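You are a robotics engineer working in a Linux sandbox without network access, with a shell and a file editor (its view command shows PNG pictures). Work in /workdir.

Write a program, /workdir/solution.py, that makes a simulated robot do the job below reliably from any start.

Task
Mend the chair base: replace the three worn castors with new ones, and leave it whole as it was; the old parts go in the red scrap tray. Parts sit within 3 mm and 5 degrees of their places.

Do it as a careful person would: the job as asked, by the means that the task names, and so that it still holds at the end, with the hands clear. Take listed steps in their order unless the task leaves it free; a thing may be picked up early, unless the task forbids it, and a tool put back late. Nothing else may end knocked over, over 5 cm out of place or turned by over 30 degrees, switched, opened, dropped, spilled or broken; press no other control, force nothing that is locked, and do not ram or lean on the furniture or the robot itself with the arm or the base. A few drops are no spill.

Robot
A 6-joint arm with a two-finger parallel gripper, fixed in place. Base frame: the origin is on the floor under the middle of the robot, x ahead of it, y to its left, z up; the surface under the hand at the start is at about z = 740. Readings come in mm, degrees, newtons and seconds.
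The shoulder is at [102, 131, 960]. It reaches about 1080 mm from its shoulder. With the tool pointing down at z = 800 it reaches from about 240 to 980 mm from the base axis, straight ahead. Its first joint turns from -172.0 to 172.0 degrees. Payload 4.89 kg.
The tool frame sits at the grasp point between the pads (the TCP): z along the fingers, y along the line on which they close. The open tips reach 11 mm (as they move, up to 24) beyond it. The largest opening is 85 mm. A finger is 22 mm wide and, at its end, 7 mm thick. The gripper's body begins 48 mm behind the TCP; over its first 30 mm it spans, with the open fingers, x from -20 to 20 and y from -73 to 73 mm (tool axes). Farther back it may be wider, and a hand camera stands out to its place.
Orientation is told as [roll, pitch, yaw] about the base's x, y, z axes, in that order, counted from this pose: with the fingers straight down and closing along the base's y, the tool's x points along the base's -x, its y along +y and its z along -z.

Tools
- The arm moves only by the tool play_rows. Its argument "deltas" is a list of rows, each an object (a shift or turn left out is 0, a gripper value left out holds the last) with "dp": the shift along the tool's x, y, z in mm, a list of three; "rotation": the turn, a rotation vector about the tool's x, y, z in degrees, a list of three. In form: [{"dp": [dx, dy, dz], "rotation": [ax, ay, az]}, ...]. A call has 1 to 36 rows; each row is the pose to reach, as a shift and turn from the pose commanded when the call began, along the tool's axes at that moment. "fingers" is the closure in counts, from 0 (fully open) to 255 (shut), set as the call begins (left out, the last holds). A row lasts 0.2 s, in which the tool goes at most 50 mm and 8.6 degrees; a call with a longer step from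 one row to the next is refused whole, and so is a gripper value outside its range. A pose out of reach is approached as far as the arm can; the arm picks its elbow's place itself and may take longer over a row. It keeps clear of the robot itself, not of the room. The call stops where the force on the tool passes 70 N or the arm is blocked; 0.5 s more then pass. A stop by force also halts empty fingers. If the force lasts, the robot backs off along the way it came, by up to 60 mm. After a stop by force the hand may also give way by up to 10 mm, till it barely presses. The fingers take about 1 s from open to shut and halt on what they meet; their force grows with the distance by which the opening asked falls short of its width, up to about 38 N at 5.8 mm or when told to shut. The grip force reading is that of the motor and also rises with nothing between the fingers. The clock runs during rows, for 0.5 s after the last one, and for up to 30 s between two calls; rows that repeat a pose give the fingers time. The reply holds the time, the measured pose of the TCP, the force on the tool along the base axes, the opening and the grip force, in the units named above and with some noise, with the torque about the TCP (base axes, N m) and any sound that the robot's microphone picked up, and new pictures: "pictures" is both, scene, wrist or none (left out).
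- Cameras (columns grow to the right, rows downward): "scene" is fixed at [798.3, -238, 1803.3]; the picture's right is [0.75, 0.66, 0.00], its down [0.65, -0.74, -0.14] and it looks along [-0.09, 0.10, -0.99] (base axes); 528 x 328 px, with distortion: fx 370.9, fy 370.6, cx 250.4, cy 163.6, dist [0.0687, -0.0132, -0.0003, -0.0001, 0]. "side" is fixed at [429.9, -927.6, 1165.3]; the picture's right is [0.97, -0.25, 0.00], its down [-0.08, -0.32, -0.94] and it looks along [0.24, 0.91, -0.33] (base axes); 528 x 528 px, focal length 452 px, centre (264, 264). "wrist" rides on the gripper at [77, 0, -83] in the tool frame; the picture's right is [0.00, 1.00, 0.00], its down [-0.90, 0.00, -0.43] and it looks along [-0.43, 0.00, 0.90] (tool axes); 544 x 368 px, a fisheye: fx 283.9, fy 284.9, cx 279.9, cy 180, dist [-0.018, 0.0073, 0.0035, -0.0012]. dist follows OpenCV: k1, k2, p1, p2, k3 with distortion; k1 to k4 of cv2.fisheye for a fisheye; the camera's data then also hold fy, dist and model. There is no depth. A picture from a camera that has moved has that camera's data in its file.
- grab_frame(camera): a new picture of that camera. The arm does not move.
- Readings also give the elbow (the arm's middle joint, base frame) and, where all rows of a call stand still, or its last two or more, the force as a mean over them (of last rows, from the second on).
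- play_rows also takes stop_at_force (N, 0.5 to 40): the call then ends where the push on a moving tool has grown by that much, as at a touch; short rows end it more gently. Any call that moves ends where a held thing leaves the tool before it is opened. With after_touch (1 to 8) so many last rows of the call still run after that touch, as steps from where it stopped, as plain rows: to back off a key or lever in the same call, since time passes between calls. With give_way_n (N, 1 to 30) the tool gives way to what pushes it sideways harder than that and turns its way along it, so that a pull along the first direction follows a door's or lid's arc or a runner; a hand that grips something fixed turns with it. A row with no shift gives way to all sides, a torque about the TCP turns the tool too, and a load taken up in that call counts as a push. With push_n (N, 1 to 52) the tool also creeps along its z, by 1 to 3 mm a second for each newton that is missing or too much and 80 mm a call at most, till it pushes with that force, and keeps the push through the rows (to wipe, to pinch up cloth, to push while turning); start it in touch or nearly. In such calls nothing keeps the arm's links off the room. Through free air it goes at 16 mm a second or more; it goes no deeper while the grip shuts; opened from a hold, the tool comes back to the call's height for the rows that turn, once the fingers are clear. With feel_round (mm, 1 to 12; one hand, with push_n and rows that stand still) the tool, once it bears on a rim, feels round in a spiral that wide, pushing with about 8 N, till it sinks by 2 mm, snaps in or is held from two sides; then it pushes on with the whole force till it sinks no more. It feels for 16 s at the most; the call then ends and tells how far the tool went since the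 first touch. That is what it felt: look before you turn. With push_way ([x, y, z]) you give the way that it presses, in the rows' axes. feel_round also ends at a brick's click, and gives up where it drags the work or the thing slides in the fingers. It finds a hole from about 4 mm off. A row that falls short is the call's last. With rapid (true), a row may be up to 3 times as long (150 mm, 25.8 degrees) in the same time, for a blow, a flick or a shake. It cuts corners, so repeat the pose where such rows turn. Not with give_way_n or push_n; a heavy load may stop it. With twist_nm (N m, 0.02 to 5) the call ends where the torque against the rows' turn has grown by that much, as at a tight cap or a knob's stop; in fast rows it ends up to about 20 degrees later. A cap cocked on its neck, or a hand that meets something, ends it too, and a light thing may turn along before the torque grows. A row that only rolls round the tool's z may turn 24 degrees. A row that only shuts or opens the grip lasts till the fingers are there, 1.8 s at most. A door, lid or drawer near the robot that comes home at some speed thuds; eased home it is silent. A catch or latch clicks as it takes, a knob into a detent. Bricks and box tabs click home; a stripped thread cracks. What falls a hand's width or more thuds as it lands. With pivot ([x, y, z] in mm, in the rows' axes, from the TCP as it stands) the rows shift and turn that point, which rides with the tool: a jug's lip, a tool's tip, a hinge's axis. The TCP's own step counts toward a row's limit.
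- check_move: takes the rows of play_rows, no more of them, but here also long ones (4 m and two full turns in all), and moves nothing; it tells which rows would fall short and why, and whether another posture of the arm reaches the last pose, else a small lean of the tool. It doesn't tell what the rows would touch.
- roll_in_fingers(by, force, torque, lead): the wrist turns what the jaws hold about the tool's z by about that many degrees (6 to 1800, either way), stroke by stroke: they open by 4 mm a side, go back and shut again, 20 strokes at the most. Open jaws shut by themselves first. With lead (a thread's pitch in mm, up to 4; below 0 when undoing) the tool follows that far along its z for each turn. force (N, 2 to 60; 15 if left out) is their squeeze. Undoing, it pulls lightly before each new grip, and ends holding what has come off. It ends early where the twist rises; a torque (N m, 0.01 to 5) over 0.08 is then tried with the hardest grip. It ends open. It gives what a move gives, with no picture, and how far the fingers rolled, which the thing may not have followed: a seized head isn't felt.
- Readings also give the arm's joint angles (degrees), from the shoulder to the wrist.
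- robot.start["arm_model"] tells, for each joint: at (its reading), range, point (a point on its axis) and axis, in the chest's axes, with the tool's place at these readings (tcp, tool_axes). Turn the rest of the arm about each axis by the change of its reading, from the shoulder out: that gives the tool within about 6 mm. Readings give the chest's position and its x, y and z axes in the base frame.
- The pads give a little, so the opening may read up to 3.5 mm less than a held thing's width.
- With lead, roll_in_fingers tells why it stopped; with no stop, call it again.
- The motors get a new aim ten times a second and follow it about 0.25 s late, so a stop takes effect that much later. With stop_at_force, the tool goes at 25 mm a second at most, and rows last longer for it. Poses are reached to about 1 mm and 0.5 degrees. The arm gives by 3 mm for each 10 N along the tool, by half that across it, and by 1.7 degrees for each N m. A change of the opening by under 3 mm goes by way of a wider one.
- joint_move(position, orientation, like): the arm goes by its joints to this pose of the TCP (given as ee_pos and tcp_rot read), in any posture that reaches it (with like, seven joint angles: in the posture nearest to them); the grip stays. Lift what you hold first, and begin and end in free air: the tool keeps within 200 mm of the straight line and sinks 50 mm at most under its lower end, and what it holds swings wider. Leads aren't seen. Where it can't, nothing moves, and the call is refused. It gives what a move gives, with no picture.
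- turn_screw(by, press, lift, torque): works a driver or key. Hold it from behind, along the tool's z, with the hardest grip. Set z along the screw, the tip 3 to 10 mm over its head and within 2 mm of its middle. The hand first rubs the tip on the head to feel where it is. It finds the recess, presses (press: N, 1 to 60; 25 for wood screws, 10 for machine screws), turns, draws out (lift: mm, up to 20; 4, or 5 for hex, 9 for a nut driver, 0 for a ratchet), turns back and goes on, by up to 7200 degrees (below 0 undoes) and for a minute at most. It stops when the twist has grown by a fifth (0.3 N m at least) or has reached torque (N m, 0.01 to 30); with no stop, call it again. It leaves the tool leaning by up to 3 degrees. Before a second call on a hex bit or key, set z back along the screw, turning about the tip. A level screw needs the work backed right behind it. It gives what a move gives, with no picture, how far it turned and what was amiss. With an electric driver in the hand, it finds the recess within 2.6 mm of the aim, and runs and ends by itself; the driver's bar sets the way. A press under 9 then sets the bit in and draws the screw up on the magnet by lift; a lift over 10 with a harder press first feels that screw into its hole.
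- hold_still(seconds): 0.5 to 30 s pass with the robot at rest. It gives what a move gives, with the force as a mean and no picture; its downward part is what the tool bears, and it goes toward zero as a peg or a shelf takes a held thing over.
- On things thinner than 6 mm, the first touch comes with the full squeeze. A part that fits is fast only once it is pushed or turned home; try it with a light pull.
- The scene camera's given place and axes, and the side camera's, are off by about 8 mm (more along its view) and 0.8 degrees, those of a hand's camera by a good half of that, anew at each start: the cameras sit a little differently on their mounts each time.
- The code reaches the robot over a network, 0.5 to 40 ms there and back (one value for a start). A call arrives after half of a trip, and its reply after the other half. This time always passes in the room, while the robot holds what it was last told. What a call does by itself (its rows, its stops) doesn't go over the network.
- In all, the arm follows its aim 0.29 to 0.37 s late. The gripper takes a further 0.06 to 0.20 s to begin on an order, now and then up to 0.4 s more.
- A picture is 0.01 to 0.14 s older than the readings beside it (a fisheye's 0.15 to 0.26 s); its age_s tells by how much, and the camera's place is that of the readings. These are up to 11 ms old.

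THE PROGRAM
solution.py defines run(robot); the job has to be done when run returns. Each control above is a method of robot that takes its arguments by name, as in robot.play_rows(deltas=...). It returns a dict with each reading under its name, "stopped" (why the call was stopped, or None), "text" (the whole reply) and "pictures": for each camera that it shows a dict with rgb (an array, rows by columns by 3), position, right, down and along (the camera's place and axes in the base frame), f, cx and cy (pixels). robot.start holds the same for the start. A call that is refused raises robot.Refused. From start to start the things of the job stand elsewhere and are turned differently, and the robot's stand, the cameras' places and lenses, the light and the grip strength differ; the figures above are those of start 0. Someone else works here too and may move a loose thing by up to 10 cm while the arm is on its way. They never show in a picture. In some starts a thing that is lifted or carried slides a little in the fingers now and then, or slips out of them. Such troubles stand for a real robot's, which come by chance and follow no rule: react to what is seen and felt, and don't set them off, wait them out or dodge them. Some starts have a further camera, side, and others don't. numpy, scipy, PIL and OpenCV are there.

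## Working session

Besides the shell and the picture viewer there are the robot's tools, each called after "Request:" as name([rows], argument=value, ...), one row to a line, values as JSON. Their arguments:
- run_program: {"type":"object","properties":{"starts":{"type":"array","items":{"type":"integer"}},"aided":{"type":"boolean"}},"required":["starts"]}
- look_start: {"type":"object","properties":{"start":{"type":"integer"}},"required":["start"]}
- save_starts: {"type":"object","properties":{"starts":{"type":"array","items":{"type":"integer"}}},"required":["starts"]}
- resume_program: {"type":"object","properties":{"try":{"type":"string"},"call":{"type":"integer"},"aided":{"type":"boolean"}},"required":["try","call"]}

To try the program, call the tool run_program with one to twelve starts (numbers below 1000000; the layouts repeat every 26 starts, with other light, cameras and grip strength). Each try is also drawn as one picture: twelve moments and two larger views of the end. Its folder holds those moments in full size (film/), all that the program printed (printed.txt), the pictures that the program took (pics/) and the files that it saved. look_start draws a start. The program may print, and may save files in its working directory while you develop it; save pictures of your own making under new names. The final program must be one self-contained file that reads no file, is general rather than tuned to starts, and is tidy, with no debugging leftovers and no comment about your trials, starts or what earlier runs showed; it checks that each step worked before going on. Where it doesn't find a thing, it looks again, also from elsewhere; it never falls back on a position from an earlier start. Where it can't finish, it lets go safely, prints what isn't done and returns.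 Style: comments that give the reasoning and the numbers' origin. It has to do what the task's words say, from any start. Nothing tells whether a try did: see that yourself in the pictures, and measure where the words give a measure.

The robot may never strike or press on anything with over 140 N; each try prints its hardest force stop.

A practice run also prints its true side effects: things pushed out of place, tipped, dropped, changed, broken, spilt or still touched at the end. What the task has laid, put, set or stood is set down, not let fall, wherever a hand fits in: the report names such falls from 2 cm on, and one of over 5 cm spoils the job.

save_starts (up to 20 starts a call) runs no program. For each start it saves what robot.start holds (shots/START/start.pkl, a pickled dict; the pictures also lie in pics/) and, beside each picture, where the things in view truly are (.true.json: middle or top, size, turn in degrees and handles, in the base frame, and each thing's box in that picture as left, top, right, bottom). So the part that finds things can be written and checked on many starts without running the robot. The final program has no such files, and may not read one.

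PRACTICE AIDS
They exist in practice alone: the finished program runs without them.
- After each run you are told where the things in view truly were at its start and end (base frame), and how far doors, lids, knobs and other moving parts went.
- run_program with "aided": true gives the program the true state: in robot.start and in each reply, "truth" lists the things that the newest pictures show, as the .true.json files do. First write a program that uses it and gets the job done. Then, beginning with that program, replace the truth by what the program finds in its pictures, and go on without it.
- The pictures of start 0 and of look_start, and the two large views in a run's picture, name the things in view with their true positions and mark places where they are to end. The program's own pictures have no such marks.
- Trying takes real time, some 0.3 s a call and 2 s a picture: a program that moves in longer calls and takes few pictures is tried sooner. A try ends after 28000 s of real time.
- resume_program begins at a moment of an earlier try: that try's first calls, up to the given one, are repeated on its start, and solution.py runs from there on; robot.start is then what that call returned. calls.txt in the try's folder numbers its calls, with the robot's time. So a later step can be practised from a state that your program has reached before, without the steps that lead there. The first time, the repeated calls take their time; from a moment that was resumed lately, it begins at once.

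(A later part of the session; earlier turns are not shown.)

View /workdir/dev/a.png

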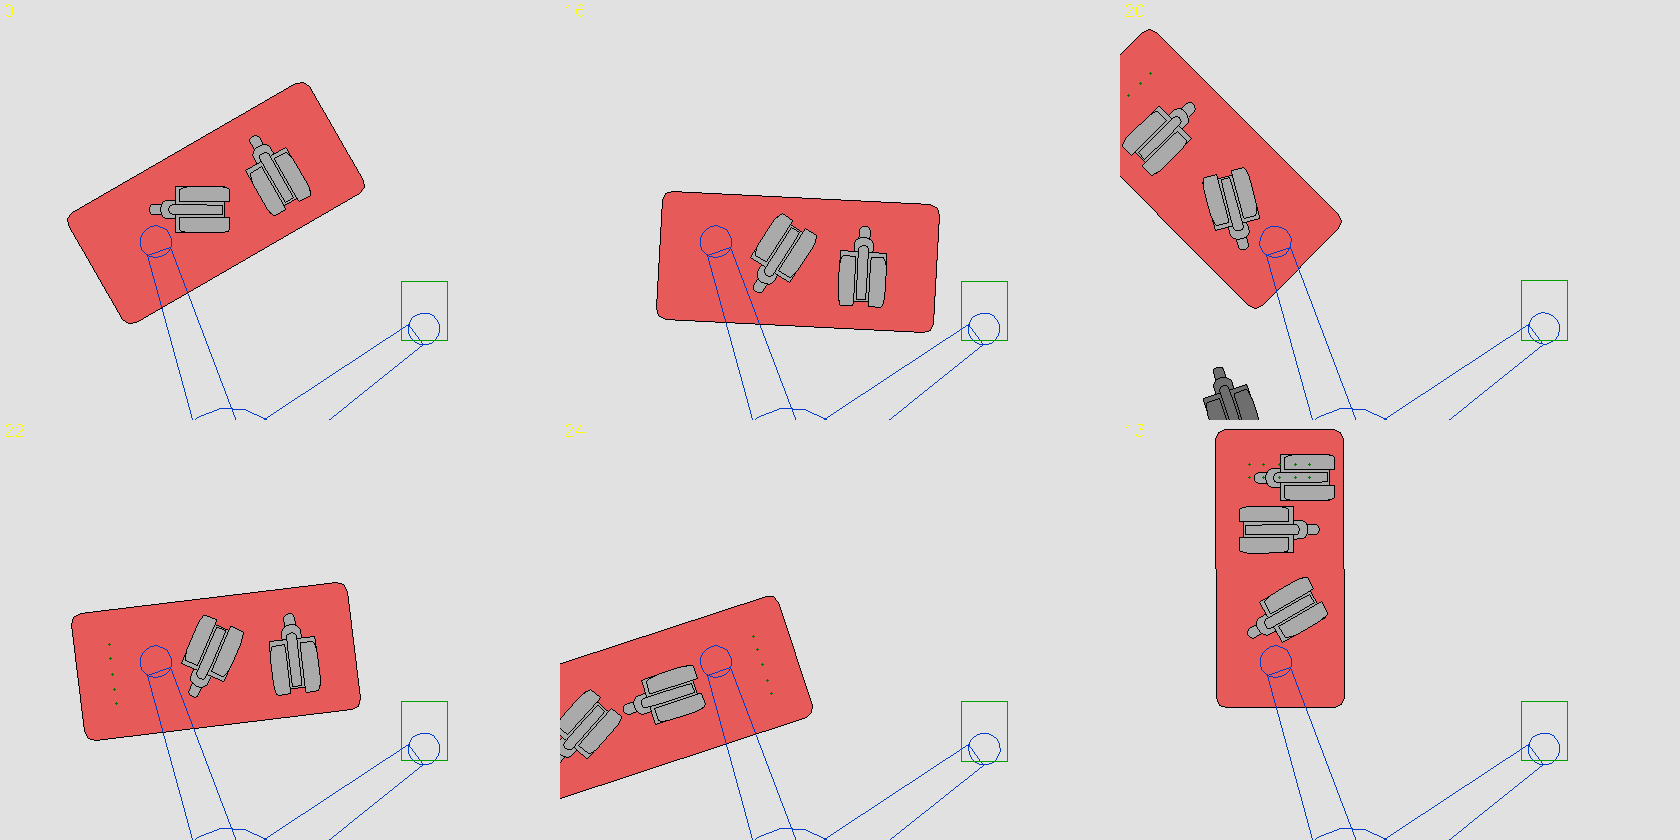

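```bash
cd /workdir && ls -la . src dev runs && wc -l src/* && cat dev/build.sh
```

```text
.:
total 88
drwxr-xr-x  8 agent agent  4096 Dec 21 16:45 .
drwxr-xr-x 22 root  root   4096 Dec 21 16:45 ..
drwxr-xr-x  2 agent agent  4096 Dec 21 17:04 dev
drwxr-xr-x  2 agent agent  4096 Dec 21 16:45 pics
drwxr-xr-x 17 agent agent  4096 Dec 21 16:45 runs
drwxr-xr-x 28 agent agent  4096 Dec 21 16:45 shots
-rw-r--r--  1 agent agent 52318 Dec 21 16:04 solution.py
drwxr-xr-x  2 agent agent  4096 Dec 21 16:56 src
drwxr-xr-x  3 agent agent  4096 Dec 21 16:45 start0

dev:
total 13696
drwxr-xr-x 2 agent agent    4096 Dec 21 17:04 .
drwxr-xr-x 8 agent agent    4096 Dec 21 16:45 ..
-rw-r--r-- 1 agent agent   69132 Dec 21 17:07 a.png
-rw-r--r-- 1 agent agent  792249 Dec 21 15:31 b.png
-rw-r--r-- 1 agent agent    1754 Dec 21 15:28 base.py
-rwxr-xr-x 1 agent agent      98 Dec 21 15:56 build.sh
-rw-r--r-- 1 agent agent     176 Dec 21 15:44 cal0.npy
-rw-r--r-- 1 agent agent    1504 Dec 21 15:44 cal0.py
-rw-r--r-- 1 agent agent    4930 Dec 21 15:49 fitgeo.py
-rw-r--r-- 1 agent agent    5649 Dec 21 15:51 fitgeo2.py
-rw-r--r-- 1 agent agent    1553 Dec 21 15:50 geo.pkl
-rw-r--r-- 1 agent agent    1474 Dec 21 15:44 geo0.py
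-rw-r--r-- 1 agent agent    2092 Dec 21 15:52 geo2.pkl
-rw-r--r-- 1 agent agent    8430 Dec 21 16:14 gt.pkl
-rw-r--r-- 1 agent agent    3146 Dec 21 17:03 l0
-rw-r--r-- 1 agent agent    2394 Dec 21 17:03 l1
-rw-r--r-- 1 agent agent    1581 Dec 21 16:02 lib.py
-rw-r--r-- 1 agent agent 3106620 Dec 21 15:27 m_scene0.png
-rw-r--r-- 1 agent agent 3646264 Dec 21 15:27 m_scene1.png
-rw-r--r-- 1 agent agent 3185560 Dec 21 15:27 m_side0.png
-rw-r--r-- 1 agent agent 3062809 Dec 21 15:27 m_wrist0.png
-rw-r--r-- 1 agent agent    1229 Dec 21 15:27 mont.py
-rw-r--r-- 1 agent agent    1250 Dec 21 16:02 o1.py
-rw-r--r-- 1 agent agent    1797 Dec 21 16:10 o2.py
-rw-r--r-- 1 agent agent    1059 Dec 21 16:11 o3.py
-rw-r--r-- 1 agent agent     829 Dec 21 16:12 o4.py
-rw-r--r-- 1 agent agent    2146 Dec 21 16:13 o5.py
-rw-r--r-- 1 agent agent     706 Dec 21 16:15 o6.py
-rw-r--r-- 1 agent agent     839 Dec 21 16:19 o7.py
-rw-r--r-- 1 agent agent    3660 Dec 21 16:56 p1.py
-rw-r--r-- 1 agent agent    1124 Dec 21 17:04 p2.py
-rw-r--r-- 1 agent agent     569 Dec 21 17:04 p3.py
-rw-r--r-- 1 agent agent     379 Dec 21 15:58 rec.py
-rw-r--r-- 1 agent agent     609 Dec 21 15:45 rect.py
-rw-r--r-- 1 agent agent     513 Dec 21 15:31 sheet.py
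-rw-r--r-- 1 agent agent    1519 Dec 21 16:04 t_collect.py
-rw-r--r-- 1 agent agent     900 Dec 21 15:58 t_survey.py
-rw-r--r-- 1 agent agent    1329 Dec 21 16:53 top.py
-rw-r--r-- 1 agent agent    1069 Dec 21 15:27 tt.py

runs:
total 68
drwxr-xr-x 17 agent agent 4096 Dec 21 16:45 .
drwxr-xr-x  8 agent agent 4096 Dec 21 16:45 ..
drwxr-xr-x  2 agent agent 4096 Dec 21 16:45 004_start0
drwxr-xr-x  2 agent agent 4096 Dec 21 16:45 005_start0
drwxr-xr-x  2 agent agent 4096 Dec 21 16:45 006_start0
drwxr-xr-x  2 agent agent 4096 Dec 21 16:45 007_start1
drwxr-xr-x  2 agent agent 4096 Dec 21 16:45 007_start7
drwxr-xr-x  2 agent agent 4096 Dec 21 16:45 008_start1
drwxr-xr-x  2 agent agent 4096 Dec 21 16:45 008_start7
drwxr-xr-x  2 agent agent 4096 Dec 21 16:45 009_start27
drwxr-xr-x  2 agent agent 4096 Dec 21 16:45 009_start28
drwxr-xr-x  2 agent agent 4096 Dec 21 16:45 009_start32
drwxr-xr-x  2 agent agent 4096 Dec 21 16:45 009_start33
drwxr-xr-x  2 agent agent 4096 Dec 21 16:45 009_start35
drwxr-xr-x  2 agent agent 4096 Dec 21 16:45 009_start38
drwxr-xr-x  2 agent agent 4096 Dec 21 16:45 009_start39
drwxr-xr-x  2 agent agent 4096 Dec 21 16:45 009_start42

src:
total 88
drwxr-xr-x 2 agent agent  4096 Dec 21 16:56 .
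drwxr-xr-x 8 agent agent  4096 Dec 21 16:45 ..
-rw-r--r-- 1 agent agent  4506 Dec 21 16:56 s0_head.py
-rw-r--r-- 1 agent agent  6261 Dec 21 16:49 s1_parts.py
-rw-r--r-- 1 agent agent 10922 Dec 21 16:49 s2_view.py
-rw-r--r-- 1 agent agent 11361 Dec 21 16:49 s3_arm.py
-rw-r--r-- 1 agent agent 11546 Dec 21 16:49 s4_find.py
-rw-r--r-- 1 agent agent 13194 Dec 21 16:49 s5_scene.py
-rw-r--r-- 1 agent agent 11621 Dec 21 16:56 s6_plan.py
  137 src/s0_head.py
  127 src/s1_parts.py
  225 src/s2_view.py
  207 src/s3_arm.py
  238 src/s4_find.py
  236 src/s5_scene.py
  202 src/s6_plan.py
 1372 total
#!/bin/bash
# build.sh [extra dev file appended]
cd /workdir; cat src/s[0-9]*.py $1 > solution.py
```

```bash
cd /workdir && cat src/s0_head.py src/s1_parts.py
```

```text
import collections
import functools
import itertools

import cv2
import numpy as np
from scipy.spatial import ConvexHull
from scipy.spatial.distance import cdist
from scipy.spatial.transform import Rotation

X, Y, Z = np.eye(3)


# ---------------------------------------------------------------- poses
# A pose is a 4 x 4 matrix; lengths are mm and angles degrees throughout.

def unit(v):
    v = np.asarray(v, float)
    return v / (np.linalg.norm(v, axis=-1, keepdims=True) + 1e-12)


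def turn(vector):
    """The rotation matrix of a rotation vector."""
    return Rotation.from_rotvec(np.radians(vector)).as_matrix()


def turn_of(matrix):
    """The rotation vector of a rotation matrix."""
    return np.degrees(Rotation.from_matrix(matrix).as_rotvec())


def pose(place=(0, 0, 0), axes=np.eye(3)):
    T = np.eye(4)
    T[:3, :3], T[:3, 3] = axes, place
    return T


def inverse(T):
    return pose(-T[:3, :3].T @ T[:3, 3], T[:3, :3].T)


def apply(T, points):
    return np.asarray(points, float) @ T[:3, :3].T + T[:3, 3]


def shifted(T, by):
    return pose(T[:3, 3] + by, T[:3, :3])


def nudged(T, step):
    """T after a shift step[:3] and a turn step[3:] about its own origin, both in the outer axes."""
    return pose(T[:3, 3] + step[:3], turn(step[3:]) @ T[:3, :3])


def apart(A, B):
    """Distance and angle between two poses."""
    return np.linalg.norm(A[:3, 3] - B[:3, 3]), np.linalg.norm(turn_of(A[:3, :3].T @ B[:3, :3]))


def heading(angle):
    return np.array([np.cos(np.radians(angle)), np.sin(np.radians(angle)), 0.0])


def bearing(v):
    return np.degrees(np.arctan2(v[1], v[0]))


def wrapped(angle):
    return (angle + 180.0) % 360.0 - 180.0


# ---------------------------------------------------------------- solids

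class Solid:
    """A convex body: corners for outlines, faces for sight lines and clearance.

    tone tells how its outline shows: DARK (black plastic) gets brighter outwards, WARM (red or
    wood) gets bluer outwards, PALE may go either way; None only hides things or is in the way.
    """
    DARK, PALE, WARM = 1, 2, 3

    def __init__(self, corners, tone=None, faces=None):
        self.corners, self.tone = np.asarray(corners, float), tone
        if faces is None:
            faces = ConvexHull(self.corners).equations
            faces = faces[np.unique(faces.round(3) + 0.0, axis=0, return_index=True)[1]]
        self.faces = faces
        self.low, self.high = self.corners.min(0), self.corners.max(0)
        self.middle = (self.low + self.high) / 2
        self.radius = np.linalg.norm(self.corners - self.middle, axis=1).max()

    def at(self, T):
        normals = self.faces[:, :3] @ T[:3, :3].T
        return Solid(apply(T, self.corners), self.tone,
                     np.column_stack([normals, self.faces[:, 3] - normals @ T[:3, 3]]))

    def distance(self, points):
        """Never more than the true distance; below zero inside."""
        return (points @ self.faces[:, :3].T + self.faces[:, 3]).max(-1)

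    def entry(self, eye, rays):
        """How far each unit ray from eye runs before it enters; inf where it passes by."""
        out = np.full(len(rays), np.inf)
        to = self.middle - eye
        along = rays @ to
        near = np.flatnonzero((to @ to - along ** 2 < self.radius ** 2) & (along > -self.radius))
        if len(near):
            slope = rays[near] @ self.faces[:, :3].T
            slope[slope == 0] = 1e-12
            t = -(self.faces[:, :3] @ eye + self.faces[:, 3]) / slope
            enter = np.where(slope < 0, t, -np.inf).max(1)
            leave = np.where(slope > 0, t, np.inf).min(1)
            out[near] = np.where((enter < leave) & (leave > 0), enter, np.inf)
        return out


def placed(solids, T):
    return [s.at(T) for s in solids]


def first_hit(solids, eye, rays):
    out = np.full(len(rays), np.inf)
    for s in solids:
        out = np.minimum(out, s.entry(eye, rays))
    return out


def box(xs, ys, zs):
    return np.array(list(itertools.product(xs, ys, zs)), float)


def lathe(profile, axis=2, about=(0, 0, 0), sides=28, arc=None):
    """Corners of a body of revolution; profile lists (radius, place along the axis)."""
    angles = np.radians(np.linspace(*arc, sides) if arc else np.arange(sides) * 360.0 / sides)
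    first, second = [np.eye(3)[k] for k in range(3) if k != axis]
    ring = np.outer(np.cos(angles), first) + np.outer(np.sin(angles), second)
    return np.concatenate([r * ring + h * np.eye(3)[axis] for r, h in profile]) + about


# ---------------------------------------------------------------- the parts
# Dimensions come from fitting these shapes to calibrated close-up pictures.

TABLE = 740.0           # the task's rough height of the surface; the survey measures it
STEM_X = 18.0           # a castor's frame: origin mid-axle, y along the axle, stem towards -z
STEM_TIP = np.array([STEM_X, 0, -58.0])
CASTOR_WIDTH = 46.0     # across the wheels' faces
STEM_DEPTH = 21.5       # how far the stem goes into its socket
LEG_LENGTH = 240.0      # hub to socket
SOCKET_TOP = 102.5      # over the table
SEATED = 139.5          # a seated castor's axle over the table
TRAY = np.array([139.0, 64.0, 50.0])     # half length, half width, height
TRAY_FLOOR = 4.0
RACK = np.array([128.0, 45.0, 28.0])
# A castor with a level axle rests at these tilts from stem-down, with its axle this high.
RESTS = {42.3: 34.5, 71.0: 29.4, 117.0: 25.3, 146.0: 25.0}


def castor_shape(tone):
    wheel = [(24.8, 7.9), (24.8, 20.2), (23.3, 21.5), (16.0, 23.2)]
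    web = np.concatenate([lathe([(4.8, -22), (4.8, 6)], about=(23.7, 0, 0), sides=8),
                          lathe([(18.6, -4.5), (18.6, 4.5)], axis=1, sides=12)])
    return [Solid(lathe(wheel, axis=1, sides=24), tone),
            Solid(lathe([(r, -y) for r, y in wheel], axis=1, sides=24), tone),
            Solid(lathe([(29.4, -22.8), (29.4, 22.8)], axis=1, sides=13, arc=(184.7, 355.3)), tone),
            Solid(web, tone),
            Solid(lathe([(9.6, -35), (9.6, -22)], about=(STEM_X, 0, 0), sides=14), tone),
            Solid(lathe([(5.4, -35), (5.4, -56), (3.9, -58)], about=(STEM_X, 0, 0), sides=12), Solid.PALE)]


NEW_SHAPE, WORN_SHAPE = castor_shape(Solid.DARK), castor_shape(Solid.PALE)
# A castor as an obstacle: wheels with hood, neck, stem.
CASTOR_BULK = [Solid(np.concatenate([lathe([(25.5, -23), (25.5, 23)], axis=1, sides=14),
                                     lathe([(30, -23), (30, 23)], axis=1, sides=8, arc=(184, 356))])),
               Solid(lathe([(10, -36), (10, -12)], about=(STEM_X, 0, 0), sides=8)),
               Solid(lathe([(6, -36), (6, -58)], about=(STEM_X, 0, 0), sides=6))]


def base_shape():
    leg = np.concatenate([box([30], [-21.7, 21.7], [31.3, 73.8]), box([230], [-12.4, 12.4], [76.6, 94.0])])
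    boss = lathe([(15.8, 71.6), (15.8, SOCKET_TOP - 0.3)], about=(LEG_LENGTH, 0, 0), sides=18)
    star = [Solid(c, Solid.DARK).at(pose(axes=turn(72 * k * Z))) for k in range(5) for c in (leg, boss)]
    return star + [Solid(lathe([(39, 0), (39, 92), (30, 102)], sides=12)),
                   Solid(lathe([(62, 0), (62, 13)], sides=16))]


def block(half_length, half_width, height, tone=None):
    return Solid(box([-half_length, half_length], [-half_width, half_width], [0, height]), tone)


BASE_SHAPE = base_shape()
RACK_SHAPE = [block(*RACK, Solid.WARM)]
TRAY_SHAPE = [Solid(np.concatenate([lathe([(8, 0), (10, TRAY[2])], sides=8, about=corner) for corner in
                                    box([10 - TRAY[0], TRAY[0] - 10], [10 - TRAY[1], TRAY[1] - 10], [0])]),
                    Solid.WARM)]
TRAY_BULK = ([block(TRAY[0], TRAY[1], TRAY_FLOOR)]
             + [block(2.5, TRAY[1], TRAY[2]).at(pose(s * (TRAY[0] - 1) * X)) for s in (1, -1)]
             + [block(TRAY[0], 2.5, TRAY[2]).at(pose(s * (TRAY[1] - 1) * Y)) for s in (1, -1)])
# The robot's own dark plate, mast and foot, from the point where its first two axes meet.
STAND = [Solid(box([-190, 125], [-235, 140], [-230, -160])),
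         Solid(lathe([(40, -160), (40, 900)], about=(-135, -172, 0), sides=10)),
         Solid(lathe([(85, -160), (85, 70)], sides=12))]


# ---------------------------------------------------------------- the hand

OPEN = 85.0


@functools.lru_cache(maxsize=None)
def finger_shapes(width):
    """The two fingers at an opening, in the tool frame. Each rides on a 57.5 mm parallelogram."""
    half = width / 2
    swing = np.arcsin((half - 5.7) / 57.5)
    joint = np.array([half + 7.5, 57.5 * np.cos(swing) - 77.5])
    crank = 0.575 - swing
    elbow = np.array([30.6 + 31.7 * np.cos(crank), -83.5 + 31.7 * np.sin(crank)])
    knuckle = joint + (18, -6.5)

    def link(ends, half_x, radius):
        return np.concatenate([lathe([(radius, -half_x), (radius, half_x)], axis=0, sides=8, about=(0, *e))
                               for e in ends])

    one = [box([-11, 11], [half, half + 7.5], [joint[1] + 7, joint[1] + 44.5]),
           box([-8, 8], [half + 4, half + 13], [joint[1], joint[1] + 38]),
           link([joint, (13.2, -77.5)], 19.5, 6.2),
           link([joint, knuckle, elbow, (30.6, -83.5)], 14.5, 6.5)]
    return [Solid(c * (1, side, 1)) for side in (1, -1) for c in one]


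PALM = [Solid(np.concatenate([box([-19, 19], [-20, 20], [-63]), box([-19, 19], [-43, 43], [-80, -100])])),
        Solid(box([-57, -36], [-15, 15], [-120, -76]))]
CAMERA_CUBE = Solid(box([-14, 14], [-14, 14], [-14, 14])).at(pose((83, 0, -95.5), turn(-25.5 * Y)))


def skin(solids, gap):
    """Points over the solids' surfaces, about gap apart, corners first."""
    out = []
    for s in solids:
        triangles = s.corners[ConvexHull(s.corners).simplices]
        shares = np.array([(a, b, 12 - a - b) for a in range(13) for b in range(13 - a)]) / 12
        points = np.concatenate([s.corners, (shares @ triangles).reshape(-1, 3)])
        while len(points):
            out.append(points[0])
            points = points[np.linalg.norm(points - points[0], axis=1) > gap]
    return np.array(out)


def balls(points, radius):
    return np.column_stack([points, np.full(len(points), float(radius))])


@functools.lru_cache(maxsize=None)
def hand_balls(width):
    """The hand as balls (x, y, z, radius) in the tool frame: fine at the tips, coarse further back."""
    fingers = finger_shapes(width)
    body = [(0, 0, z) for z in range(-120, -290, -20)]
    return np.concatenate([balls(skin(fingers[0::4] + fingers[1::4], 7), 0),
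                           balls(skin(fingers[2::4] + fingers[3::4], 11), 1.5),
                           balls(skin(PALM + [CAMERA_CUBE], 13), 2),
                           balls(body, 41), balls([(45, 0, -116), (60, 0, -108)], 10),
                           balls(lathe([(26, -98)], sides=8), 14)])


CASTOR_SKIN = skin(NEW_SHAPE[:3] + NEW_SHAPE[4:], 7)
```

```bash
cd /workdir && cat src/s2_view.py src/s3_arm.py
```

```text
# ---------------------------------------------------------------- pictures

class View:
    """A picture with its camera. mount is the hand camera's correction, shared by all its views."""

    def __init__(self, picture, mount=None, hand=()):
        self.rgb = cv2.GaussianBlur(np.asarray(picture['rgb'], np.float32), (0, 0), 0.7)
        self.lens = picture
        u, _, v = np.linalg.svd(np.column_stack([picture[k] for k in ('right', 'down', 'along')]))
        self.told = pose(picture['position'], u @ v)
        self.mount = [np.eye(4)] if mount is None else mount
        self.hand = list(hand)
        # The brightest channel keeps the red tray and the wood apart from black plastic.
        self.bright = self.rgb.max(2)
        self.blue = self.rgb[..., 2].copy()
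        self.level = float(np.percentile(self.bright, 75))
        self.white = self.level * np.array([1, 0.95, 0.84])     # the table's colour, until it is measured

    @property
    def pose(self):
        return self.told @ self.mount[0]

    @property
    def eye(self):
        return self.pose[:3, 3]

    def pixels(self, points, camera=None):
        T = self.pose if camera is None else camera
        q = (np.asarray(points, float) - T[:3, 3]) @ T[:3, :3]
        k = self.lens.get('dist', np.zeros(5))
        if self.lens.get('model') == 'fisheye':
            r = np.hypot(q[..., 0], q[..., 1]) + 1e-9
            t = np.minimum(np.arctan2(r, q[..., 2]), 1.4)
            t = t * (1 + t ** 2 * (k[0] + t ** 2 * (k[1] + t ** 2 * (k[2] + t ** 2 * k[3]))))
            x, y = t * q[..., 0] / r, t * q[..., 1] / r
        else:
            depth = np.maximum(q[..., 2], 1.0)
            x, y = np.clip(q[..., 0] / depth, -1.5, 1.5), np.clip(q[..., 1] / depth, -1.5, 1.5)
            r2 = x * x + y * y
            s = 1 + r2 * (k[0] + r2 * (k[1] + r2 * k[4]))
            x, y = (x * s + 2 * k[2] * x * y + k[3] * (r2 + 2 * x * x),
                    y * s + 2 * k[3] * x * y + k[2] * (r2 + 2 * y * y))
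        return np.stack([self.lens['f'] * x + self.lens['cx'],
                         self.lens.get('fy', self.lens['f']) * y + self.lens['cy']], -1)

    def inside(self, uv, border=3):
        h, w = self.bright.shape
        ok = (uv[..., 0] > border) & (uv[..., 0] < w - 1 - border)
        ok &= (uv[..., 1] > border) & (uv[..., 1] < h - 1 - border)
        if self.lens.get('model') == 'fisheye':
            # The corners lie outside the lens's image circle, and the palm fills the lowest rows.
            ok &= uv[..., 1] < h - 12
            ok &= np.hypot(uv[..., 0] - self.lens['cx'], uv[..., 1] - self.lens['cy']) < self.lens['f']
        return ok

    def sample(self, image, uv):
        shape = uv.shape[:-1]
        flat = uv.reshape(-1, 2).astype(np.float32)
        n = len(flat)
        flat = np.concatenate([flat, np.zeros((512 - n % 512, 2), np.float32)]).reshape(-1, 512, 2)
        out = cv2.remap(image, flat, None, cv2.INTER_LINEAR, borderMode=cv2.BORDER_REPLICATE)
        return out.reshape((-1,) + image.shape[2:])[:n].reshape(shape + image.shape[2:])

    def sees(self, points, solids=()):
        """Which points lie in the picture with neither the hand nor one of the solids before them."""
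        flat = points.reshape(-1, 3)
        ok = self.inside(self.pixels(flat))
        to = flat[ok] - self.eye
        ok[ok] = first_hit(self.hand + list(solids), self.eye, unit(to)) > np.linalg.norm(to, axis=1)
        return ok.reshape(points.shape[:-1])


def outline(view, solids, others, spacing=3.0):
    """Points on the solids' outlines that ought to show as edges, with outward normals and tones.

    A point is left out where something hides it, or where black lies before black.
    """
    eye = view.eye
    points, outwards, owners = [], [], []
    for n, solid in enumerate(solids):
        ahead = unit(solid.middle - eye)
        to = solid.corners - eye
        depth = to @ ahead
        if solid.tone is None or depth.min() < 10:
            continue
        first = unit(np.cross(ahead, X if abs(ahead[0]) < 0.8 else Y))
        flat = to @ np.column_stack([first, np.cross(ahead, first)]) / depth[:, None] * view.lens['f']
        ring = cv2.convexHull(flat.astype(np.float32), returnPoints=False).ravel()
        after = np.roll(ring, -1)
        length = np.linalg.norm(flat[after] - flat[ring], axis=1)
        ends = np.cumsum(length)
        marks = np.arange(spacing / 2, ends[-1], spacing)
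        side = np.searchsorted(ends, marks)
        share = 1 - (ends[side] - marks) / length[side]
        a, b = solid.corners[ring[side]], solid.corners[after[side]]
        p = a + (b - a) * share[:, None]
        out = unit(np.cross(b - a, p - eye))
        points.append(p)
        outwards.append(out * np.sign(out @ (eye - solid.corners.mean(0)))[:, None])
        owners.append(np.full(len(p), n))
    if not points:
        return np.zeros((0, 3)), np.zeros((0, 2)), np.zeros(0, int)
    p, out, owner = np.concatenate(points), np.concatenate(outwards), np.concatenate(owners)
    keep = view.inside(view.pixels(p))
    p, out, owner = p[keep], out[keep], owner[keep]
    far = np.linalg.norm(p - eye, axis=1)
    tone = np.array([s.tone or 0 for s in solids])[owner]
    # The sight line is tested 1.5 pixels outside the outline, where the edge's bright side is read.
    rays = unit(p + out * (1.5 * far / view.lens['f'])[:, None] - eye)
    keep = np.ones(len(p), bool)
    for solid in list(solids) + list(others) + view.hand:
        hit = solid.entry(eye, rays)
        keep &= hit > far + 2
        if solid.tone != Solid.PALE:
            keep &= ~(np.isfinite(hit) & (tone != Solid.PALE) & ((tone == Solid.WARM) | (solid.tone != Solid.WARM)))
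    p, out, tone, far = p[keep], out[keep], tone[keep], far[keep]
    along = view.pixels(p + np.cross(out, unit(p - eye))) - view.pixels(p)
    normal = unit(along[:, ::-1] * (1, -1))
    normal *= np.sign(((view.pixels(p + out) - view.pixels(p)) * normal).sum(1))[:, None]
    return p, normal, tone


def edges(view, points, normals, tones, reach):
    """For each outline point: how many pixels outwards the picture's edge lies, and how clear it is."""
    steps = np.arange(-reach - 1, reach + 1.01, 0.5)
    uv = view.pixels(points)[:, None] + steps[:, None] * normals[:, None]
    line = view.sample(view.blue if (tones == Solid.WARM).any() else view.bright, uv)
    slope = (line[:, 2:] - line[:, :-2]) / view.level
    slope = np.where((tones == Solid.PALE)[:, None], abs(slope), slope)
    steps = steps[1:-1]
    peak = (slope[:, 1:-1] >= slope[:, :-2]) & (slope[:, 1:-1] > slope[:, 2:]) & (slope[:, 1:-1] > 0.012)
    merit = np.where(peak, np.sqrt(abs(slope[:, 1:-1])) * np.exp(-0.7 * (steps[1:-1] / reach) ** 2), 0)
    best, rows = merit.argmax(1) + 1, np.arange(len(points))
    a, b, c = slope[rows, best - 1], slope[rows, best], slope[rows, best + 1]
    offset = steps[best] + 0.25 * np.clip((a - c) / np.minimum(a - 2 * b + c, -1e-6), -1, 1)
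    # A rise of a tenth of the table's brightness within a pixel is a fully clear edge.
    return offset, np.where(merit.max(1) > 0, np.clip(b / 0.1, 0, 1), 0.0)


class Body:
    """A thing with a pose, a shape to look for and a bulk to keep clear of."""

    def __init__(self, T, shape, bulk=None):
        self.pose, self.shape, self.bulk = T, shape, shape if bulk is None else bulk

    @property
    def place(self):
        return self.pose[:3, 3]

    @property
    def worn(self):
        return self.shape is WORN_SHAPE

    def solids(self):
        return placed(self.shape, self.pose)

    def obstacles(self):
        return placed(self.bulk, self.pose)


# How far a fit may move a body, as standard deviations of shift (x, y, z) and turn (x, y, z).
FREE = np.array([20, 20, 20, 30, 30, 30.0])
UPRIGHT = np.array([20, 20, 20, 0.01, 0.01, 30])
ON_TABLE = np.array([20, 20, 0.01, 0.01, 0.01, 30])
MOUNT_PLAY = np.array([5, 5, 5, 0.5, 0.5, 0.5])      # the task's figure for the hand camera


def fit(bodies, views, others, reaches, play=FREE, calibrate=False):
    """Moves the bodies until their outlines lie on the pictures' edges, searching ever closer by.

    With calibrate, the hand camera's mount is fitted along with them.
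    """
    count = 6 * (len(bodies) + 1)
    prior = 1 / np.concatenate([np.tile(play, len(bodies)), MOUNT_PLAY * (1 if calibrate else 1e-4)]) ** 2
    moved = np.zeros(count)
    for reach in reaches:
        solids = [b.solids() for b in bodies]
        rows, offsets, weights = [], [], []
        for n, body in enumerate(bodies):
            around = list(others) + [s for m, group in enumerate(solids) if m != n for s in group]
            for view in views:
                p, normal, tone = outline(view, solids[n], around)
                if len(p) == 0:
                    continue
                offset, clear = edges(view, p, normal, tone, reach)
                uv, camera = view.pixels(p), view.pose
                gain = np.column_stack([((view.pixels(p + 0.1 * e) - uv) * normal).sum(1) * 10 for e in (X, Y, Z)])
                row = np.zeros((len(p), count))
                row[:, 6 * n:6 * n + 3] = gain
                row[:, 6 * n + 3:6 * n + 6] = np.radians(np.cross(p - body.place, gain))
                row[:, -6:-3] = -gain @ camera[:3, :3]
                row[:, -3:] = -np.radians(np.cross(p - camera[:3, 3], gain)) @ camera[:3, :3]
                rows.append(row)
                offsets.append(offset)
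                weights.append(clear)
        if not rows:
            return
        J, offset, clear = np.concatenate(rows), np.concatenate(offsets), np.concatenate(weights)
        step = np.zeros(count)
        for scale in (1.0, 0.5, 0.3, 0.25, 0.25):
            # Cauchy weights shed the edges of other things; a wide search counts as a rough one.
            w = clear / (1 + ((offset - J @ step) / (scale * reach)) ** 2) * (2 / reach) ** 2
            step = np.linalg.solve(J.T @ (J * w[:, None]) + np.diag(prior), J.T @ (w * offset) - prior * moved)
        moved += step
        for n, body in enumerate(bodies):
            body.pose = nudged(body.pose, step[6 * n:6 * n + 6])
        if calibrate:
            views[0].mount[0] = views[0].mount[0] @ pose(step[-6:-3], turn(step[-3:]))


def support(body, views, others, within=1.2):
    """The share of a body's visible outline that the pictures bear out, and the points counted."""
    good = total = 0
    solids = body.solids()
    for view in views:
        p, normal, tone = outline(view, solids, others)
        if len(p):
            offset, clear = edges(view, p, normal, tone, within + 1)
            # Grey on a grey table never makes a strong edge, so less is asked of it.
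            clear = np.minimum(clear * np.where(tone == Solid.PALE, 3, 1.5), 1)
            good += (clear * np.exp(-0.5 * (offset / within) ** 2)).sum()
            total += len(p)
    return good / max(total, 1), total


# ---------------------------------------------------------------- the arm

class Trouble(Exception):
    """A step did not work; the caller looks again and tries anew."""


class Kinematics:
    """Closed-form joint angles of the elbow-up, wrist-down posture in which the arm starts."""

    def __init__(self, start):
        model = start['arm_model']
        p = np.array(model['point'], float) + start['chest position']
        tcp = np.array(model['tcp'], float) + start['chest position']
        side, along = np.array(model['axis'][1], float), np.array(model['tool_axes'][2], float)
        self.base = np.array([p[0, 0], p[0, 1], p[1, 2]])
        self.tool = (tcp - p[5]) @ along
        wrist = tcp - self.tool * along
        self.upper, self.fore, self.hand = (np.linalg.norm(np.cross(v, side))
                                            for v in (p[3] - p[1], p[4] - p[3], wrist - p[4]))
        self.shoulder_side, self.fore_side, self.wrist_side = ((v - self.base) @ side for v in (p[1], p[4], wrist))
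        self.limits = np.delete(np.array(model['range'], float), 2, 0)
        # A nearly straight elbow and a nearly aligned wrist are singular, so both are kept away.
        self.limits[2, 0], self.limits[4] = 14, (14, 166)
        # Nothing is seen of the room behind, so the elbow stays within 370 mm of the first axis there.
        self.limits[1, 0] = -41

    def frame(self, places, along):
        """For tool places and directions: wrist centre, arm plane (out, side) and the wrist's link."""
        wrist = places - self.tool * along
        to = wrist - self.base
        radius = np.maximum(np.hypot(to[..., 0], to[..., 1]), self.wrist_side + 1e-6)
        first = np.arctan2(to[..., 1], to[..., 0]) - np.arcsin(self.wrist_side / radius)
        out = np.stack([np.cos(first), np.sin(first), 0 * first], -1)
        side = np.cross(Z, out)
        return wrist, out, side, unit(np.cross(along, side))

    def solve(self, poses):
        """Joint angles, the degrees left to the nearest limit, and the links as balls."""
        x, along = poses[:, :3, 0], poses[:, :3, 2]
        wrist, out, side, link = self.frame(poses[:, :3, 3], along)
        end = wrist - self.hand * link
        r, h = ((end - self.base) * out).sum(1), end[:, 2] - self.base[2]
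        bend = np.arccos(np.clip((r * r + h * h - self.upper ** 2 - self.fore ** 2)
                                 / (2 * self.upper * self.fore), -1, 1))
        lift = np.arctan2(r, h) - np.arctan2(self.fore * np.sin(bend), self.upper + self.fore * np.cos(bend))
        q = np.degrees(np.column_stack([
            np.arctan2(out[:, 1], out[:, 0]), lift, bend, lift + bend + np.arctan2(link[:, 2], (link * out).sum(1)),
            np.arccos(np.clip((along * side).sum(1), -1, 1)),
            np.arctan2((np.cross(-link, x) * along).sum(1), -(link * x).sum(1))]))
        spare = np.minimum(q - self.limits[:, 0], self.limits[:, 1] - q).min(1)
        elbow = self.base + self.upper * (np.sin(lift)[:, None] * out + np.cos(lift)[:, None] * Z)
        inner = end + (self.fore_side - self.wrist_side) * side
        links = [(wrist - 45 * link, 52), (end + 25 * link, 58), (end - 25 * link, 58), ((end + inner) / 2, 55),
                 (inner - 25 * side, 62)] + [(inner + s * (elbow + self.fore_side * side - inner), 58)
                                             for s in (0, 0.15, 0.3, 0.5, 0.7, 0.85, 1)]
        # The hand and wrist must stay off the robot's own column and upper arm.
        shoulder = self.base + self.shoulder_side * side
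        for point in (wrist, end, inner, poses[:, :3, 3] - 110 * along):
            for a, b in ((shoulder, elbow + self.shoulder_side * side), (self.base - 400 * Z, self.base + 20 * Z)):
                share = np.clip(((point - a) * (b - a)).sum(-1) / ((b - a) ** 2).sum(-1), 0, 1)
                gap = np.linalg.norm(point - a - share[:, None] * (b - a), axis=1)
                spare = np.where(gap < 165, -1, spare)
        return q, spare, np.stack([balls(*ball) for ball in links], 1)

    def between(self, A, B, gap=12.0):
        """Poses from A (left out) to B. The last joint turns evenly, so it never crosses its limit."""
        roll = self.solve(np.array([A, B]))[0][:, 5]
        distance, angle = apart(A, B)
        count = int(np.ceil(max(distance / gap, angle / 4, abs(roll[1] - roll[0]) / 4, 1)))
        share = np.arange(1, count + 1)[:, None] / count
        poses = np.tile(np.eye(4), (count, 1, 1))
        poses[:, :3, 3] = A[:3, 3] + share * (B[:3, 3] - A[:3, 3])
        if angle < 12 and abs(roll[1] - roll[0]) < 180:
            poses[:, :3, :3] = A[:3, :3] @ turn(share * turn_of(A[:3, :3].T @ B[:3, :3]))
            return poses
        along = unit(A[:3, 2] + share * (B[:3, 2] - A[:3, 2]))
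        link = self.frame(poses[:, :3, 3], along)[3]
        roll = np.radians(roll[0] + share * (roll[1] - roll[0]))
        x = -np.cos(roll) * link - np.sin(roll) * np.cross(along, link)
        poses[:, :3, :3] = np.stack([x, np.cross(along, x), along], -1)
        return poses

    def path(self, stations, gap=12.0):
        return np.concatenate([stations[:1]] + [self.between(a, b, gap) for a, b in zip(stations, stations[1:])])


FAR = 30.0      # clearances are not told apart beyond this


def clearance(world_balls, solids, table=-np.inf):
    """For each set of balls (sets by balls by 4): the least gap to the solids and the table."""
    sets, each = world_balls.shape[:2]
    flat = world_balls.reshape(-1, 4)
    gaps = np.minimum(flat[:, 2] - flat[:, 3] - table, FAR)
    least, most = (flat[:, :3] - flat[:, 3:]).min(0) - FAR, (flat[:, :3] + flat[:, 3:]).max(0) + FAR
    solids = [s for s in solids if (s.high > least).all() and (s.low < most).all()]
    low = np.flatnonzero(flat[:, 2] - flat[:, 3] < max([s.high[2] for s in solids], default=-np.inf) + FAR)
    x, y, reach = flat[low, 0], flat[low, 1], flat[low, 3] + FAR
    for s in solids:
        near = low[(x + reach > s.low[0]) & (x - reach < s.high[0]) & (y + reach > s.low[1]) & (y - reach < s.high[1])]
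        near = near[flat[near, 2] - flat[near, 3] < s.high[2] + FAR]
        gaps[near] = np.minimum(gaps[near], s.distance(flat[near, :3]) - flat[near, 3])
    return gaps.reshape(sets, each).min(1)


def carried(poses, local_balls):
    """Balls given in a moving frame, at each of its poses."""
    out = np.empty((len(poses), len(local_balls), 4))
    out[..., :3] = local_balls[:, :3] @ poses[:, :3, :3].transpose(0, 2, 1) + poses[:, None, :3, 3]
    out[..., 3] = local_balls[:, 3]
    return out


class Arm:
    """Moves the robot. Rows count from the commanded pose, so that pose is kept track of here."""
    DOWN = np.diag([-1.0, 1.0, -1.0])

    def __init__(self, robot):
        self.robot = robot
        self.kinematics = Kinematics(robot.start)
        self.mount = [np.eye(4)]
        self.sounds = []
        self.read(robot.start)
        self.aim = self.pose
        self.camera = inverse(self.pose) @ View(robot.start['pictures']['wrist']).told

    def read(self, reply):
        self.pose = pose(reply['ee_pos'],
                         Rotation.from_euler('xyz', reply['tcp_rot'], degrees=True).as_matrix() @ self.DOWN)
        self.force = np.array(reply.get('mean force', reply['ft_force']), float)
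        self.width = float(reply['grip_width'])
        self.squeeze = float(reply['grasp_force'])
        self.stopped = reply['stopped']
        self.sounds += [word for line in reply['text'].splitlines() if line.startswith('heard')
                        for word in ('snap', 'pop', 'thud') if word in line]

    def play(self, poses, **options):
        """One call through the poses; tells whether it ran to its end."""
        back = inverse(self.aim)
        rows = [{'dp': (back @ T)[:3, 3].tolist(), 'rotation': turn_of((back @ T)[:3, :3]).tolist()} for T in poses]
        try:
            self.read(self.robot.play_rows(deltas=rows, **options))
        except self.robot.Refused as refusal:
            raise Trouble(f'a move was refused: {refusal}') from None
        self.aim = self.pose if self.stopped else poses[-1]
        return not self.stopped

    def follow(self, stations, speed=180.0, guard=None):
        """Goes through the stations at up to speed mm/s; with guard, it stops at that many newtons."""
        path = self.kinematics.path([self.aim] + list(stations), gap=min(speed * 0.05, 4.0))
        # A row lasts 0.2 s and may turn 8.6 degrees; a degree is paced like 4.5 mm at full speed.
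        steps = np.array([apart(a, b) for a, b in zip(path, path[1:])])
        time = np.concatenate([[0], np.cumsum(np.maximum(steps[:, 0] / (0.2 * speed), steps[:, 1] / 7.5) + 1e-9)])
        ramp = min(1.0, time[-1] / 4)
        marks = np.linspace(ramp, time[-1] - ramp, int(np.ceil(time[-1] - 2 * ramp)) + 1)
        rows = []
        for mark in [ramp / 3, *marks, time[-1] - ramp / 3]:
            k = min(np.searchsorted(time, mark), len(path) - 1)
            a, b, share = path[k - 1], path[k], (mark - time[k - 1]) / (time[k] - time[k - 1])
            rows.append(pose(a[:3, 3] + share * (b[:3, 3] - a[:3, 3]),
                             a[:3, :3] @ turn(share * turn_of(a[:3, :3].T @ b[:3, :3]))))
        rows += [path[-1]] * 2
        options = {} if guard is None else {'stop_at_force': guard}
        return all(self.play(rows[k:k + 36], **options) for k in range(0, len(rows), 36))

    def go(self, stations, **options):
        """As follow, for a move that should meet nothing."""
        done = self.follow(stations, **options)
        distance, angle = apart(self.pose, stations[-1])
        if not done or distance > 6 or angle > 3:
            self.aim = self.pose
            raise Trouble(f'a move ended {distance:.0f} mm short ({self.stopped})')

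    def settle(self, T):
        """Takes out the millimetre by which the arm misses a pose."""
        for _ in range(2):
            distance, angle = apart(self.pose, T)
            if distance < 0.4 and angle < 0.3:
                return
            self.go([T @ inverse(self.pose) @ self.aim], speed=40)

    def fingers(self, width):
        """Opens to a width, or shuts with the full force for 0. A count is a third of a millimetre."""
        counts = 255 if width == 0 else int(np.clip(round((OPEN - width) * 3), 0, 255))
        self.play([self.aim] * 5, fingers=counts)

    def view(self, camera='wrist'):
        picture = self.robot.grab_frame(camera=camera)['pictures'][camera]
        if camera != 'wrist':
            return View(picture)
        return View(picture, self.mount, placed(finger_shapes(round(self.width)) + PALM, self.pose))

    def room(self, poses, width, solids, table, held=None):
        """The least gap of hand, arm and held castor at each pose; below zero where out of reach."""
        poses = np.asarray(poses)
        _, spare, links = self.kinematics.solve(poses)
        gaps = np.where(spare > 3, clearance(links, solids, table), -FAR)
        local = hand_balls(round(width))
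        if held is not None:
            local = np.concatenate([local, balls(apply(held, CASTOR_SKIN), 0)])
        todo = np.flatnonzero(gaps > 0)
        for k in range(0, len(todo), 400):
            some = todo[k:k + 400]
            gaps[some] = np.minimum(gaps[some], clearance(carried(poses[some], local), solids, table))
        return gaps
```

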